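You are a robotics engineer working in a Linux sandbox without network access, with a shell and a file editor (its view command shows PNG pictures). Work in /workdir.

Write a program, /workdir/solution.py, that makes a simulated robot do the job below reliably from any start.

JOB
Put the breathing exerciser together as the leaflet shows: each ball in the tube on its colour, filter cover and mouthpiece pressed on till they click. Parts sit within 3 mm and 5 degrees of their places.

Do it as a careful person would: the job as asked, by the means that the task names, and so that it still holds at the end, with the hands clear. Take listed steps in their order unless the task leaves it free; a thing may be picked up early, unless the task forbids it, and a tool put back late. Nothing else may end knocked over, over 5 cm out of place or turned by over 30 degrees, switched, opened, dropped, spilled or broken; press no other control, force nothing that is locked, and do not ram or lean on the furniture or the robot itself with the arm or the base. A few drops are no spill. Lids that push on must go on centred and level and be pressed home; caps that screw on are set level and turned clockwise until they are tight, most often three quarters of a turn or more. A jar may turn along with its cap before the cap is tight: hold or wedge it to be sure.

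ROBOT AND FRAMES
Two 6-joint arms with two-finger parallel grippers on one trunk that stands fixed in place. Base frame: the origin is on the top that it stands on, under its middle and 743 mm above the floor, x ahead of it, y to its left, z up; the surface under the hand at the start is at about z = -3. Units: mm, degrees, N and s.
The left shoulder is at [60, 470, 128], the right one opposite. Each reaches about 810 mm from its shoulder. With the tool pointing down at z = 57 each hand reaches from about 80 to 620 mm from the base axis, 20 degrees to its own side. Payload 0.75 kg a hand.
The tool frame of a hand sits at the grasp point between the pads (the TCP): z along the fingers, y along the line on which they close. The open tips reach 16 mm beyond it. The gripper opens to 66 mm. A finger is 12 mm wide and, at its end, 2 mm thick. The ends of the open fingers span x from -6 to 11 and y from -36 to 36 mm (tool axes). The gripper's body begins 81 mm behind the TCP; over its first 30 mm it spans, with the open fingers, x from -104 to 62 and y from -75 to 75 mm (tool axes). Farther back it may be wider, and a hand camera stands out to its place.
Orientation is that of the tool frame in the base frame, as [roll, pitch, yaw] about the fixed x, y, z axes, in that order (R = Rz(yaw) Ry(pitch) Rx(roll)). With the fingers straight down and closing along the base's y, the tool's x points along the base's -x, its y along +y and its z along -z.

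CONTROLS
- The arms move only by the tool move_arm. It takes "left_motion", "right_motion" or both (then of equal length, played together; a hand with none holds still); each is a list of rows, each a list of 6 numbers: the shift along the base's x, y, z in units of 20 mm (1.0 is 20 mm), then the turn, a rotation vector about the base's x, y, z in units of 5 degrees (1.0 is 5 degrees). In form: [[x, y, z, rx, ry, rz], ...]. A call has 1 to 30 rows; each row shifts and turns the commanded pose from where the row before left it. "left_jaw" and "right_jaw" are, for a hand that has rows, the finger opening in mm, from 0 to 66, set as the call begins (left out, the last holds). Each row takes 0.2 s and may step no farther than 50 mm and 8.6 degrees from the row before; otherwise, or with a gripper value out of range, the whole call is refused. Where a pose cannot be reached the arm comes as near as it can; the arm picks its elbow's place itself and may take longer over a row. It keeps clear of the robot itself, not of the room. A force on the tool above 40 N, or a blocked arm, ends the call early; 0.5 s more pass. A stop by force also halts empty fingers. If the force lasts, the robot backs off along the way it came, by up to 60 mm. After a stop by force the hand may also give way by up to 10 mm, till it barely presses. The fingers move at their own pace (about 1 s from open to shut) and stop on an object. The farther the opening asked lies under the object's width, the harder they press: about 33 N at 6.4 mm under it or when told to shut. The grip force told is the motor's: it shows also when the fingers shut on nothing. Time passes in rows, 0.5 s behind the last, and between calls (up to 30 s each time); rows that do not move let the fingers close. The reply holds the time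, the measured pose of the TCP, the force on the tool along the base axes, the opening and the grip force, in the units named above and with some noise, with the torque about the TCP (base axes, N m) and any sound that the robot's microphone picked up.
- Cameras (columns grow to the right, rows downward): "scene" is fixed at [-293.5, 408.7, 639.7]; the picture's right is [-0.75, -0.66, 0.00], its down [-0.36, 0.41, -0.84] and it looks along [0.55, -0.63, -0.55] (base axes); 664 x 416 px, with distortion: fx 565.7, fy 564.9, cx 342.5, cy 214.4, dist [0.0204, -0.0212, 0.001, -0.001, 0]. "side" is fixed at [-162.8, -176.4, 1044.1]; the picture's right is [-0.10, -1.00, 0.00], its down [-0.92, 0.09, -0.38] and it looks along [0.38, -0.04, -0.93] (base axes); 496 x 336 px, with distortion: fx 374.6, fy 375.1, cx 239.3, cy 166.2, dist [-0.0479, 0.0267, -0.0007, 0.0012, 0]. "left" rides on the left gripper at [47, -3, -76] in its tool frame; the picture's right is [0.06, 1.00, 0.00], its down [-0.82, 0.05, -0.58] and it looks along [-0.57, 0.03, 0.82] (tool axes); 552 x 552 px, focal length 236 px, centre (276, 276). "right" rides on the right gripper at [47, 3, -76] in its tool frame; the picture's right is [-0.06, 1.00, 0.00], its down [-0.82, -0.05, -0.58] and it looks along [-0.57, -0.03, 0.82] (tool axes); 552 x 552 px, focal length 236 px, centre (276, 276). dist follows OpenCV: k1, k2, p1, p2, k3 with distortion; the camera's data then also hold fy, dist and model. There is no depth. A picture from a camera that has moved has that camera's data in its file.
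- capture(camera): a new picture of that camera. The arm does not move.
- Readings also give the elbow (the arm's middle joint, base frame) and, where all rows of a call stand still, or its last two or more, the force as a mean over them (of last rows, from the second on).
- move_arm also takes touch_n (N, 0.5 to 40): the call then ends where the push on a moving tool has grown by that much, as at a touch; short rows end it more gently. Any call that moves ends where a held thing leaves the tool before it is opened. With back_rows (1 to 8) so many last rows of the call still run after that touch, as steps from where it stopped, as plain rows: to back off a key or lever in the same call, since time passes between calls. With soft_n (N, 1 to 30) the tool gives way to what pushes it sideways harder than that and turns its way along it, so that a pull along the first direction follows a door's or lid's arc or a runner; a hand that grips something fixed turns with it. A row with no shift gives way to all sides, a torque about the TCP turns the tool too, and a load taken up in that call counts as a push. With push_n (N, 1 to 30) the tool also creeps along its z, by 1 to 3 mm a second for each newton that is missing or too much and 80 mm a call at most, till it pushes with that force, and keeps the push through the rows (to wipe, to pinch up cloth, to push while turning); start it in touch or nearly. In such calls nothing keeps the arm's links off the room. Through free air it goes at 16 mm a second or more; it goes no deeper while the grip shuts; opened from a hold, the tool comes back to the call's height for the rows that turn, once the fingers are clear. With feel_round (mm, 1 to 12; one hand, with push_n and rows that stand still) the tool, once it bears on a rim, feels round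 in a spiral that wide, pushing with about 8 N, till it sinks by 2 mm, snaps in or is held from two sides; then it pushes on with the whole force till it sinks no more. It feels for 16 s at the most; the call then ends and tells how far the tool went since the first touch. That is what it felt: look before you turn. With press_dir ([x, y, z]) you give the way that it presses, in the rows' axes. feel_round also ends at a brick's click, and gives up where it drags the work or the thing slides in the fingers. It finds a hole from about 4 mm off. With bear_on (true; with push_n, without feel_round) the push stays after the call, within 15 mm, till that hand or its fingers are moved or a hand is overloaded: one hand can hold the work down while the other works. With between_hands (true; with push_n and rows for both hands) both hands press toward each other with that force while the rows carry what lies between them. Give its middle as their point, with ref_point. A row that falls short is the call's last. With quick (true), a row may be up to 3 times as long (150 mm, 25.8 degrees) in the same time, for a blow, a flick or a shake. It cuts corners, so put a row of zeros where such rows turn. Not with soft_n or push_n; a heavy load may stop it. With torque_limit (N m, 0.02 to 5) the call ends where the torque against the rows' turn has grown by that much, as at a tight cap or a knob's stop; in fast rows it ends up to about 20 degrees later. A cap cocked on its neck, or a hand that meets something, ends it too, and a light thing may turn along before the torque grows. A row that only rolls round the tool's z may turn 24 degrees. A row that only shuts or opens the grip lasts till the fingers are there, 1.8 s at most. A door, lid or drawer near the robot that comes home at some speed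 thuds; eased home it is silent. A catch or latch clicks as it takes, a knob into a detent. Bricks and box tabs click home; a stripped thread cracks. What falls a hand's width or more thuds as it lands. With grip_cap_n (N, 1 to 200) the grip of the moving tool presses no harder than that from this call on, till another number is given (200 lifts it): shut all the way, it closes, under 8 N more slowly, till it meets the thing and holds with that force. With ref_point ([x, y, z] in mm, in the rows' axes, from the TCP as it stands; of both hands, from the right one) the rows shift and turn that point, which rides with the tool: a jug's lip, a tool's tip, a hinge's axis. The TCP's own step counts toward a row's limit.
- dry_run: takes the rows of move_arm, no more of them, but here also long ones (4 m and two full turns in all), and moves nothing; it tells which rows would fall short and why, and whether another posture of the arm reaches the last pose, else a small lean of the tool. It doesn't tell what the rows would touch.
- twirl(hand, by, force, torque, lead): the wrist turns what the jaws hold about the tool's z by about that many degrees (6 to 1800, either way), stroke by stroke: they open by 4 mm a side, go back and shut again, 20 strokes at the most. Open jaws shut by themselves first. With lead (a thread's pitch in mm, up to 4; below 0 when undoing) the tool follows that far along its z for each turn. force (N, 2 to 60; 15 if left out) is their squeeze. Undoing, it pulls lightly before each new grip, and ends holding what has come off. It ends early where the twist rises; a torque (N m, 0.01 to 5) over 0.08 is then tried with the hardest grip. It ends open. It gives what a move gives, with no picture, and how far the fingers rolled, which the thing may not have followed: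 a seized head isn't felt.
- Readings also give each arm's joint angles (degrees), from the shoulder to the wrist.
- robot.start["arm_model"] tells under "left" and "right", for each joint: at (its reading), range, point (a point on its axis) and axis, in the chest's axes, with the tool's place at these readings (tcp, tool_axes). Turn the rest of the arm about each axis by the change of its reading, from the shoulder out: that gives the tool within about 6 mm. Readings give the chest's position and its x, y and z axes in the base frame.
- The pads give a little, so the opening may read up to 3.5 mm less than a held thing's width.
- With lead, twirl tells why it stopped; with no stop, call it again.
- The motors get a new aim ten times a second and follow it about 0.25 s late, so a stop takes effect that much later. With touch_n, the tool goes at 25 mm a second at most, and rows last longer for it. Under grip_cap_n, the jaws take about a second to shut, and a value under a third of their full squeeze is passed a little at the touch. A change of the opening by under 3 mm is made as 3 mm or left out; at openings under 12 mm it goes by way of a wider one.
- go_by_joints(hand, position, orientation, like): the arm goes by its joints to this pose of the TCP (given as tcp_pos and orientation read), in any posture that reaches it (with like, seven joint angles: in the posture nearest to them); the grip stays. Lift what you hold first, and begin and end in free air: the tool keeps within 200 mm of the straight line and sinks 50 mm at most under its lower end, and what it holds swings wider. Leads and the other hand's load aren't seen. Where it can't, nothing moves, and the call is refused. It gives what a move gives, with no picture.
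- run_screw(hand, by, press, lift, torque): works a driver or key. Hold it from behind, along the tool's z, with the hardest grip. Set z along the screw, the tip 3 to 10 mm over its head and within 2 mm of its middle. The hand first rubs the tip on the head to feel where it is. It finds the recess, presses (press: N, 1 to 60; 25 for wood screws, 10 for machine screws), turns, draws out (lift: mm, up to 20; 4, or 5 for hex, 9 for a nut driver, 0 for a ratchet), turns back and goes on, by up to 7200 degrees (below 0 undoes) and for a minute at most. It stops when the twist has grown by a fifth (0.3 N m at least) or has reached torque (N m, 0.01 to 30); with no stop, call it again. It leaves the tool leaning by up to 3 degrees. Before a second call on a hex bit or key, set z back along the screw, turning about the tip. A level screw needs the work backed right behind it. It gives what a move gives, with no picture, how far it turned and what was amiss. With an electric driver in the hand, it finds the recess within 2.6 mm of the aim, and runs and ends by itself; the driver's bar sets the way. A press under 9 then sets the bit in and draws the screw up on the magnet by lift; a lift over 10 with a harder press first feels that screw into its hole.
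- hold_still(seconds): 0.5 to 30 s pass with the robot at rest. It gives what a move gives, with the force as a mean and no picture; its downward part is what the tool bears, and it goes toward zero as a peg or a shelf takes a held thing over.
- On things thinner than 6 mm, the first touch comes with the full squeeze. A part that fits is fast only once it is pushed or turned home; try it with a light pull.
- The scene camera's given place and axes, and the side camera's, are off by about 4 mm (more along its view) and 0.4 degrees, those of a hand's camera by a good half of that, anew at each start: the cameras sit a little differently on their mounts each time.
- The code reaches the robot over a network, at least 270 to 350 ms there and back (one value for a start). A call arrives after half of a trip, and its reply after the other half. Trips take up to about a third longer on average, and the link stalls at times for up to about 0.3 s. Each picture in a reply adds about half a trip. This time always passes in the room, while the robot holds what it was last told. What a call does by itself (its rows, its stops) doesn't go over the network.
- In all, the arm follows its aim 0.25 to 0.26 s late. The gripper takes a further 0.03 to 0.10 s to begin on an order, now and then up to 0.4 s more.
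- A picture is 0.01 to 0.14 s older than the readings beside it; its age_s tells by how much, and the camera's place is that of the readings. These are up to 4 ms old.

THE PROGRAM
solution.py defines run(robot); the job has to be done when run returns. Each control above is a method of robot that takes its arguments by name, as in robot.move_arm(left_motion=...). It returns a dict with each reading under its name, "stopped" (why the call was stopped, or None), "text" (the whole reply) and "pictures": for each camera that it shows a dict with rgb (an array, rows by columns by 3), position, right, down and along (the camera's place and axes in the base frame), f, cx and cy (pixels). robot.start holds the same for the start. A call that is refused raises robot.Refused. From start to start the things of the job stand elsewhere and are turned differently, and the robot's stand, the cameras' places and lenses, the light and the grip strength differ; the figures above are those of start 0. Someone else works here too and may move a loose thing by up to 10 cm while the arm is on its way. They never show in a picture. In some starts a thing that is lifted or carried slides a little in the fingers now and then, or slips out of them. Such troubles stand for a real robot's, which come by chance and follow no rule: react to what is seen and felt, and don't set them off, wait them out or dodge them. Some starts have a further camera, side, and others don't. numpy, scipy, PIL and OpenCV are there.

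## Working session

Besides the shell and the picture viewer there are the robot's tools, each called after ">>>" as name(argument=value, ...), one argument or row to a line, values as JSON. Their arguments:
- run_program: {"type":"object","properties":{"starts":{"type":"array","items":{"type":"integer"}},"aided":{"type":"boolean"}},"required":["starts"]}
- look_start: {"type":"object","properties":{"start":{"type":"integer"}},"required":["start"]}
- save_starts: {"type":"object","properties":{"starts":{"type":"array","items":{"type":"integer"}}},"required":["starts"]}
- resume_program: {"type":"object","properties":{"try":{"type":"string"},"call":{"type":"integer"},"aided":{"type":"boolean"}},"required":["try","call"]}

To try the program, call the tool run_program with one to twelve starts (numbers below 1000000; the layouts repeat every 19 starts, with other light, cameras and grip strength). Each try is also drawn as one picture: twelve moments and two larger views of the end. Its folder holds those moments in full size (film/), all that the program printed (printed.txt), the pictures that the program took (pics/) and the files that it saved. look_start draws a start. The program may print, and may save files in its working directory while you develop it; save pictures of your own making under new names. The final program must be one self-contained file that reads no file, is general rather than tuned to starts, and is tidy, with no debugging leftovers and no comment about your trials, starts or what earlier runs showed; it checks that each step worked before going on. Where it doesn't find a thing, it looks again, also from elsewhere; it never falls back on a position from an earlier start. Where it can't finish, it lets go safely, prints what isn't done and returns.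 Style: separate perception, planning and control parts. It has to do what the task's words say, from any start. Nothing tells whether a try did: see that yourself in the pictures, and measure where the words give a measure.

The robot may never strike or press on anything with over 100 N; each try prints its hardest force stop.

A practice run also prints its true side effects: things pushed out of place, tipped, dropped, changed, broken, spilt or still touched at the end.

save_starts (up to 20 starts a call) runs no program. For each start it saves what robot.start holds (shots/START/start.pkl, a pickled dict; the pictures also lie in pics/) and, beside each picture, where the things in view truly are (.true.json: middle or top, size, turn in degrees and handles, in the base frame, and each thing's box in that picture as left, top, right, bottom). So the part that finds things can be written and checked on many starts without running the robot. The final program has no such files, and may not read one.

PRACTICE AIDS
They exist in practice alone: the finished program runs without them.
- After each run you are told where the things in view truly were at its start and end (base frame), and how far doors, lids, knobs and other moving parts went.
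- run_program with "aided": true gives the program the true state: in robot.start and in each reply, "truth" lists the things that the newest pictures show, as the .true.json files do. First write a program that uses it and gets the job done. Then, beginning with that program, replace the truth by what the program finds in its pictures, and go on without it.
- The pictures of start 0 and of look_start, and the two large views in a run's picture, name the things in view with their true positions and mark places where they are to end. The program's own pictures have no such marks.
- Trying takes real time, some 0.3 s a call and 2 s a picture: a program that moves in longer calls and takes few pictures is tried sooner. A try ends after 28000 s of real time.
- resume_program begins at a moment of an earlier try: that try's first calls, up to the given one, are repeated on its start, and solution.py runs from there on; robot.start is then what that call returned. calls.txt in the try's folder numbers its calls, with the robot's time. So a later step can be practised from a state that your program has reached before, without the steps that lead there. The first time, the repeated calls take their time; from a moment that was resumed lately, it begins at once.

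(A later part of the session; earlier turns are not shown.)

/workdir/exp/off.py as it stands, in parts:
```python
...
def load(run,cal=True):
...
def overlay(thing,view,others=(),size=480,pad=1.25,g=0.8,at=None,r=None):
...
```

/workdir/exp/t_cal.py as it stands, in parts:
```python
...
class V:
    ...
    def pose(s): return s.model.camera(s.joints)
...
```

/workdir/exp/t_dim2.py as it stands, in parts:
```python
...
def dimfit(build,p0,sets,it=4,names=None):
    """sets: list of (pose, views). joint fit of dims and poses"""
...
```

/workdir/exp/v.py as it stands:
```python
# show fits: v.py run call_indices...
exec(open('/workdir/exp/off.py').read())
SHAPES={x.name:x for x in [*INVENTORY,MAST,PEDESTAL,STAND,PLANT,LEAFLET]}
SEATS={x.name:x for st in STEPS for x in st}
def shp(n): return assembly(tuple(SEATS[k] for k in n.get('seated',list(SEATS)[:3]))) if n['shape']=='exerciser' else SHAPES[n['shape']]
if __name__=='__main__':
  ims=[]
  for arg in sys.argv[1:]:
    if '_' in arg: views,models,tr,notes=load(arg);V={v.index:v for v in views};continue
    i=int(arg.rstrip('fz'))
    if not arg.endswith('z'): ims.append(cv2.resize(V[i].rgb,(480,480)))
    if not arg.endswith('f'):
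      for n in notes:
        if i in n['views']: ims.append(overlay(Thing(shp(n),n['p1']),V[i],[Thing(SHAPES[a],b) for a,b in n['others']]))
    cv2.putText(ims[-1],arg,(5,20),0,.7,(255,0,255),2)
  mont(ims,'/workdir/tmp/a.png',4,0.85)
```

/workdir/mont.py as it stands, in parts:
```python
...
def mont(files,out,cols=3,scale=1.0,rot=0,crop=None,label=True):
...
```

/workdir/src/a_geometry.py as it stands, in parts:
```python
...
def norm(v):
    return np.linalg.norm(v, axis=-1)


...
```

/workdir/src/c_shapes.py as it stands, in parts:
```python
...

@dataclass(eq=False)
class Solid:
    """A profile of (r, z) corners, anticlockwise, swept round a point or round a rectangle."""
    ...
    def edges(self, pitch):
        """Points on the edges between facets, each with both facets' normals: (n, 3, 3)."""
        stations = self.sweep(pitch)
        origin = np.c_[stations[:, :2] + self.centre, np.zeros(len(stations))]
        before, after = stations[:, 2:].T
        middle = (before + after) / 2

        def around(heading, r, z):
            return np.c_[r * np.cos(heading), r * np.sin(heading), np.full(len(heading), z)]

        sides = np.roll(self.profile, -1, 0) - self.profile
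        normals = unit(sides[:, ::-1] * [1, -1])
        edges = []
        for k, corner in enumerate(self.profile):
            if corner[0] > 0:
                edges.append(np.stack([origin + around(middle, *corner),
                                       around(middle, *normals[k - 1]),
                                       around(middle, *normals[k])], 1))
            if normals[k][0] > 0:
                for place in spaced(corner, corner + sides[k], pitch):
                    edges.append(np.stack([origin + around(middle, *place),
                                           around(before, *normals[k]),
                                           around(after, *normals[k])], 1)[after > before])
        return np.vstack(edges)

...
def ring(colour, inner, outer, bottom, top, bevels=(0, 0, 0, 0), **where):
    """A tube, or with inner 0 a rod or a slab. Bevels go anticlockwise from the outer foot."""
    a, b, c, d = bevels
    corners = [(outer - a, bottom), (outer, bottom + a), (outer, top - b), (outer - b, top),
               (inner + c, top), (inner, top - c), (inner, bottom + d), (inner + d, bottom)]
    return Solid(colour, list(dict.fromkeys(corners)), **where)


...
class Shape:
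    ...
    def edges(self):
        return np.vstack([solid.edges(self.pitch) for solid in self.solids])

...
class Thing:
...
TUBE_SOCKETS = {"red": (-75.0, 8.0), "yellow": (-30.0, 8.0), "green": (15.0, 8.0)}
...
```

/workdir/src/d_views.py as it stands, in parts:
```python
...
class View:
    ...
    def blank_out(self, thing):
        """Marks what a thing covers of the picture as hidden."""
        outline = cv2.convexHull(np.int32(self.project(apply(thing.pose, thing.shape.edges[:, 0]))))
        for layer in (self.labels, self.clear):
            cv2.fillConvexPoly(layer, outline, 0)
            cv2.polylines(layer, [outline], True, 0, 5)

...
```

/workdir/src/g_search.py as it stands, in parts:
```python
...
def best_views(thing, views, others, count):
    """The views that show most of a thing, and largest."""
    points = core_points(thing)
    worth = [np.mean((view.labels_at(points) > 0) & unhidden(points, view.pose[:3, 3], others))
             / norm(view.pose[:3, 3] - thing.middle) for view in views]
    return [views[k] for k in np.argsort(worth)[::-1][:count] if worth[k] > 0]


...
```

View /workdir/tmp/a.png

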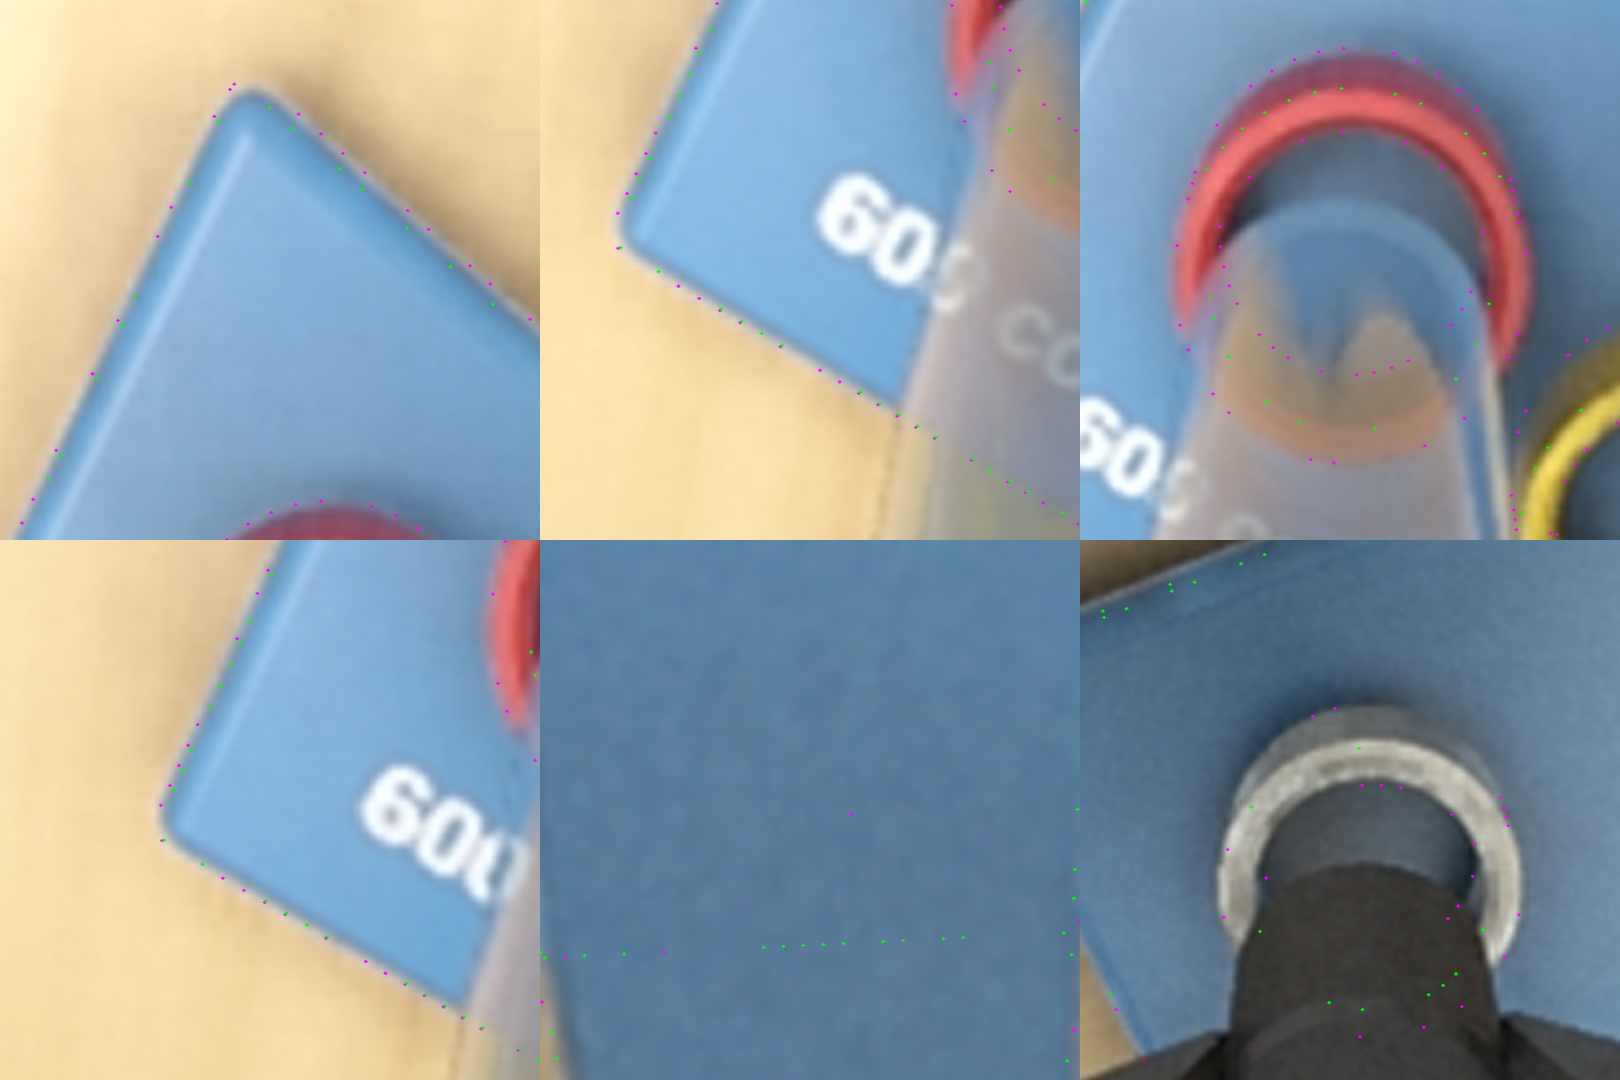

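```bash
cd /workdir && sed -n 1,30p exp/t_dim2.py | head -24; python - <<'E'
p='src/c_shapes.py';s=open(p).read()
s=s.replace('''@dataclass(eq=False)
class Shape:''','''def slab(colour, length, width, bottom, top, rounding):
    """A box with rounded edges."""
    arc = [(rounding * np.sin(a), rounding * (1 - np.cos(a))) for a in np.linspace(0, np.pi / 2, 5)]
    return Solid(colour, [(r, bottom + z) for r, z in arc] + [(r, top - z) for r, z in arc[::-1]],
                 core=(length / 2 - rounding, width / 2 - rounding))


@dataclass(eq=False)
class Shape:''').replace("if corner[0] > 0:","if corner[0] > 0 or any(self.core):")
open(p,'w').write(s)
E
cat > exp/t_x.py <<'E'
__name__='x'
exec(open('/workdir/exp/t_dim2.py').read())
exec(open('/workdir/exp/v.py').read())
obs=[];ob=[];oc=[]
for run in('010_start1','010_start2','008_start4'):
    views,models,tr,notes=load(run);V={v.index:v for v in views}
    for n in notes:
        if n['frame'] is not None: V[n['views'][0]].blank_out(Thing(shp(n),n['p1']))
    obs+=[(n['p1'],[V[i] for i in n['views']]) for n in notes if n['shape'] in('exerciser','base') and n['sup']>.55 and len(n.get('seated',[]))<2]
    ob+=[(n['p1'],[V[i] for i in n['views']]) for n in notes if n['shape']=='bridge' and n['reach']!=12][:6]
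def bas(p):
    L,W,r,ri,ro,c,wi,wo,wc,wt,y,x0,x1=p
    return Shape('b',[slab('blue',L,W,0,12,r)]+[ring(col,ri,ro,12,26,(0,0,c,0),centre=(x0+45*k,y)) for k,col in enumerate(TUBE_SOCKETS)]+[ring('white',wi,wo,12,wt,(0,0,wc,0),centre=(x1,y))],pitch=2.5)
def bas2(p): return bas([220,90,*p])
p,po,sup,sd=dimfit(bas2,[4,14.4,18,1.5,12.5,16,1.5,24,8,-75,78],obs,5);print(p,sd,sup)
ims=[overlay(Thing(bas2(p),po[k]),obs[k][1][0],size=540,pad=.8) for k in (0,4,8)]
def bri(p): return Shape('b',[slab("blue",p[0],p[1],p[2],22,p[3])]+[ring('blue',14.5,p[4],0,p[2],centre=(x,0)) for x in(-45,0,45)],pitch=2.0)
p,po,sup,sd=dimfit(bri,[132,38,10,3,18],ob,5);print(p,sd,sup,[t['size'] for t in tr if 'bridge' in t['name']])
ims+=[overlay(Thing(bri(p),po[k]),ob[k][1][0],size=540,pad=1) for k in (0,6)]
v=min(views[:22],key=lambda v:norm(v.pose[:3,3]-np.array([250,-400,170])))
views,models,tr,notes=load('010_start2');t=Thing(bri(p),po[6]);ims+=[overlay(t,best_views(t,views[:22],[],3)[0],size=540,pad=1)]
mont(ims,'/workdir/tmp/a.png',3,1)
E
python exp/t_x.py
```

```text
exec(open('/workdir/exp/off.py').read())
def dimfit(build,p0,sets,it=4,names=None):
    """sets: list of (pose, views). joint fit of dims and poses"""
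    p=np.array(p0,float);poses=[s[0] for s in sets]
    for _ in range(it):
        sh=build(p);N=np.eye(len(p))*1e-1;g=-(p-p0)*1e-1;sup=[]
        dE=[]
        for k in range(len(p)):
            e=build(p+1e-4*np.eye(len(p))[k]).edges
            dE.append((e[:,0]-sh.edges[:,0])/1e-4 if e.shape==sh.edges.shape else 0*sh.edges[:,0])
        dE=np.stack(dE,-1)
        from scipy.spatial import cKDTree;tree=cKDTree(sh.edges[:,0])
        for i,(_,vs) in enumerate(sets):
            th,s=fit(Thing(sh,poses[i]),vs,[10,10,10,3,3,5],1.5);poses[i]=th.pose;sup.append(s);A=[];B=[];W=[]
            for v in vs:
                c=edge_candidates(th,v,[],th.pose,1.0)
                if c is None: continue
                pts,ac,_=visible_edges(th,v,[]);loc=apply(inverse(th.pose),pts);acl=ac@th.pose[:3,:3]
                sc=norm(c[2][:,:3]);full=np.c_[acl,np.cross(loc,acl)/50]
                j=cKDTree(full).query(c[2]/sc[:,None]*[1,1,1,.02,.02,.02])[1]
                # same line for straight edges: pick in order
                d=np.einsum('ni,nik->nk',c[2][:,:3],dE[tree.query(loc[j])[1]])
                odds=c[1]*np.exp(-.5*(c[0]/np.hypot(.6,.4*sc[:,None]))**2)/.1;w=odds/(1+odds.sum(1,keepdims=True))
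                A.append(np.c_[c[2],d]);W.append(w.sum(1));B.append((w*c[0]).sum(1))Traceback (most recent call last):
  File "/workdir/exp/t_x.py", line 15, in <module>
    p,po,sup,sd=dimfit(bas2,[4,14.4,18,1.5,12.5,16,1.5,24,8,-75,78],obs,5);print(p,sd,sup)
                ~~~~~~^^^^^^^^^^^^^^^^^^^^^^^^^^^^^^^^^^^^^^^^^^^^^^^^^^^^
  File "<string>", line 16, in dimfit
TypeError: edge_candidates() missing 1 required positional argument: 'most'
```

View /workdir/tmp/a.png

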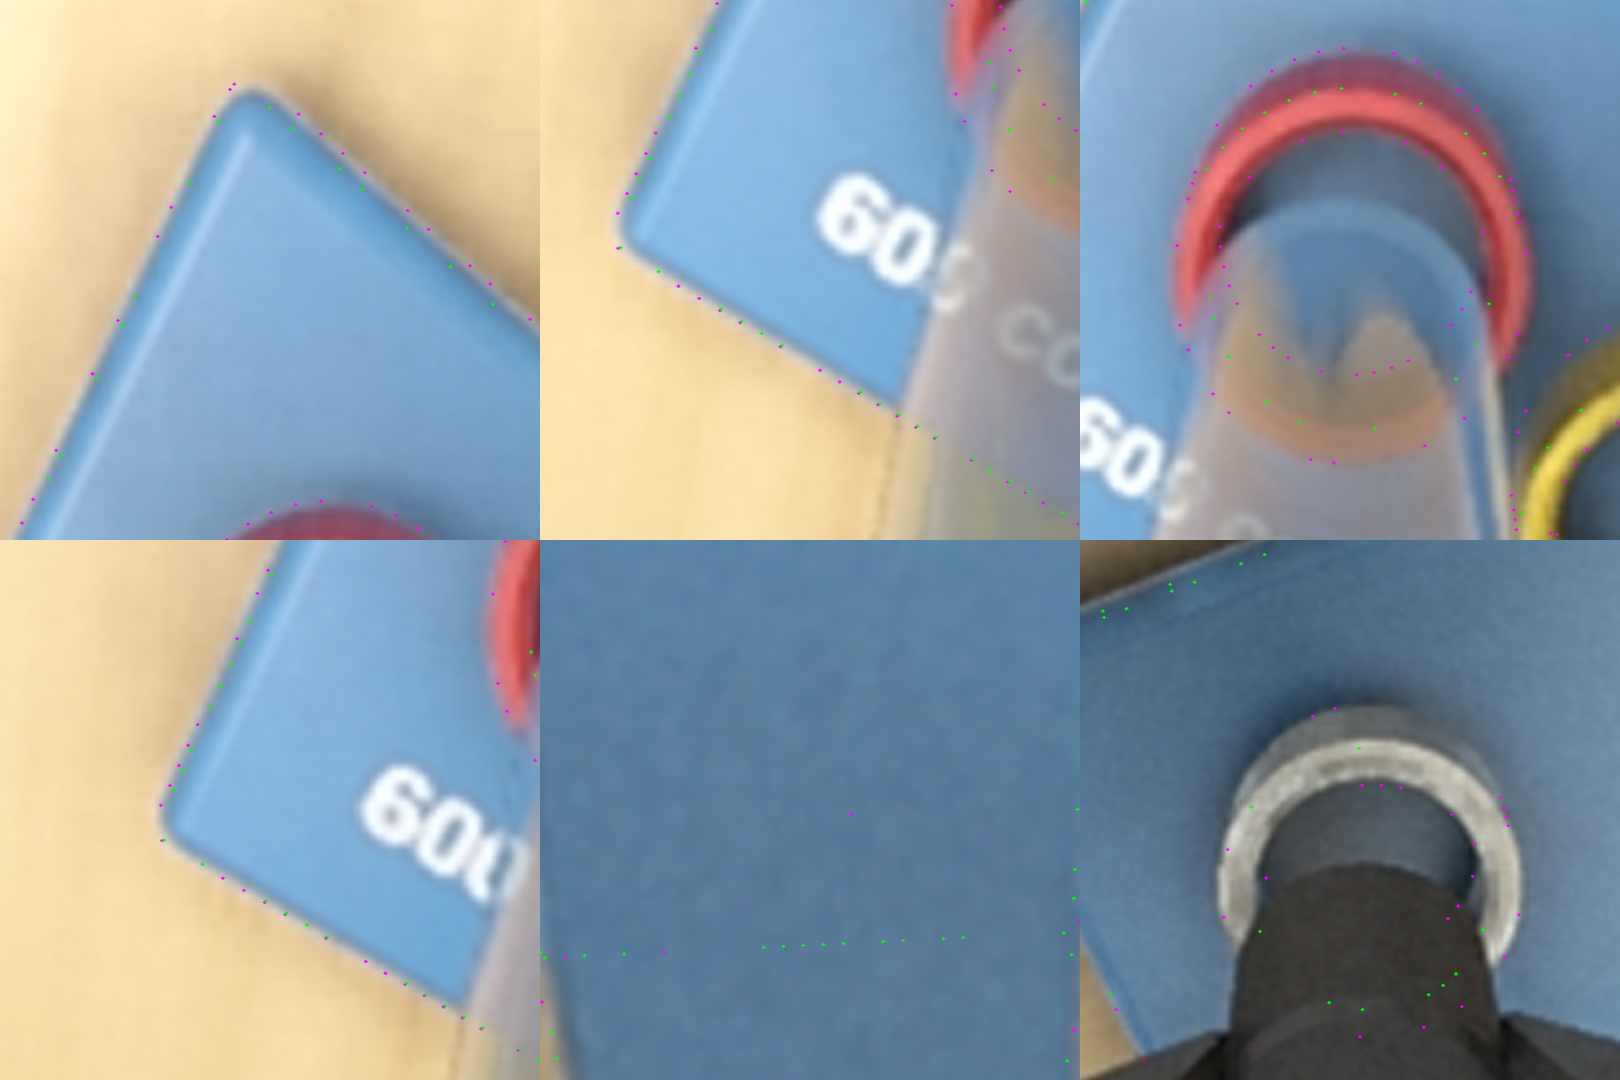

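```bash
cd /workdir && sed -i 's/edge_candidates(th,v,\[\],th.pose,1.0)/edge_candidates(th,v,[],th.pose,1.0,1e5)/; s/visible_edges(th,v,\[\])/visible_edges(th,v,[],1e5)/' exp/t_dim2.py && sed -i "s#a.png',3,1)#a.png',3,.8)#" exp/t_x.py && python exp/t_x.py
```

```text
[  3.12  14.35  17.9    0.05  12.47  15.95   0.28  23.41   8.21 -74.94  78.3 ] [0.04 0.02 0.02 0.03 0.05 0.04 0.07 0.12 0.04 0.07 0.08] [np.float64(0.7950633813318441), np.float64(0.7908415623810138), np.float64(0.7303606764920804), np.float64(0.7685976305544425), np.float64(0.7672504102842671), np.float64(0.7392365249557682), np.float64(0.7150663776622601), np.float64(0.7512817287317181), np.float64(0.8107796912349736)]
[132.06  37.79  10.     2.72  18.  ] [2.98 0.86 3.16 0.07 3.16] [np.float64(0.6509816210670203), np.float64(0.6590581330055656), 0.0, 0.0, 0.0, 0.0, np.float64(0.5946006899690659), np.float64(0.639036641656422), 0.0, 0.0, 0.0, 0.0] [[132.0, 38.0, 22.0]]
```

View /workdir/tmp/a.png

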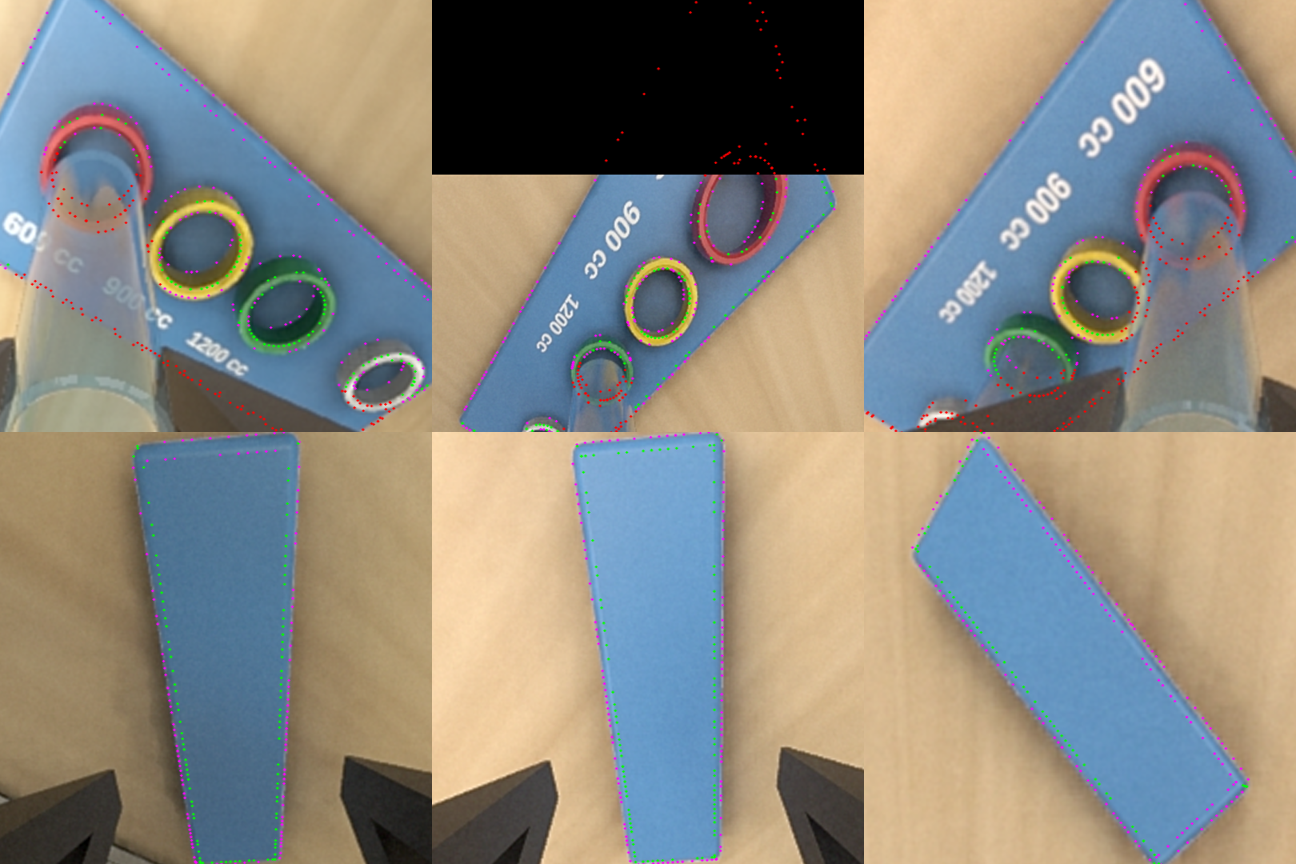

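```bash
cd /workdir && grep -h -B1 "HOME" runs/010_start?/dev.txt | grep fit | cut -c1-110; grep -B4 -A1 snap runs/010_start1/dev.txt; python - <<'E'
import pickle
L=pickle.load(open('/workdir/runs/010_start2/log.pkl','rb'));print(list(L[352][2].keys()));print(L[352][2].get('heard'),L[351][2].get('heard'))
E
```

```text
[ 92   170]   fit tube  [182.4 -32.3  60.3] d [ 0.4 -0.7  0.8] [ 1.6  0.7 -0. ] 0.74
[121   209]   fit tube  [267.  -57.9  59.9] d [ 0.3 -0.6 -0.5] [-0.3 -0.2  0. ] 0.67
[157   257]   fit tube  [224.6 -43.   61.2] d [0.1 0.7 0.1] [-0.8 -0.8 -0. ] 0.71
[265   411]   fit bridge  [224.1 -42.5 109.3] d [0.2 0.3 1.7] [ 0.1 -0.5  0.5] 0.68
[300   454]   fit filter  [325.9 -74.5  22.8] d [-1.2  1.   1.5] [ 1.1  1.3 -0.1] 0.83
[ 78   155]   fit tube  [323.3 -84.4  59.9] d [ 0.4  0.2 -1.2] [-0.3  0.   0. ] 0.80
[112   200]   fit tube  [ 235.1 -105.2   61.2] d [ 0.1 -0.  -0.1] [-0.1 -0.1  0. ] 0.87
[145   244]   fit tube  [280.4 -94.1  60.9] d [ 1.2  0.4 -0.4] [-0.2 -0.9 -0. ] 0.75
[289   431]   fit bridge  [279.5 -94.7 109.8] d [ 0.4 -0.   1.8] [ 0.5 -1.4 -0.1] 0.73
[323   474]   fit filter  [384.1 -69.7  23.8] d [1.6 0.9 2.7] [2.4 0.5 0. ] 0.85
[341   519]     sink/press 2.0 [326.  -75.2  14.5] F [-0.3 -1.1  4.7] gap 37.8
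[342   520]     sink/press 1.5 [326.1 -75.   14.5] F [-1.6 -2.5  7.6] gap 37.8
[343   521]     sink/press 4 [326.3 -74.9  14.4] F [-1.2 -1.4 12.4] gap 37.8
[344   522]     sink/press 4 [326.4 -74.9  14.3] F [-2.2 -2.8 17.3] gap 37.8
[345   524]   TEXT ['heard: snap']
[345   524]     sink/press 4 [326.  -75.2  13.6] F [-4.  -5.7 19.9] gap 37.8
['stopped', 'text', 't', 'left_tcp_pos', 'left_orientation', 'left_wrist_force', 'left_moment', 'left_finger_gap', 'left_grasp_force', 'left_joint angles', 'left_elbow', 'right_tcp_pos', 'right_orientation', 'right_wrist_force', 'right_moment', 'right_finger_gap', 'right_grasp_force', 'right_joint angles', 'right_elbow', "right joints allow a turn about the tool's z of", 'chest position', 'chest axes', 'heard', 'truth', 'pictures']
snap None
```

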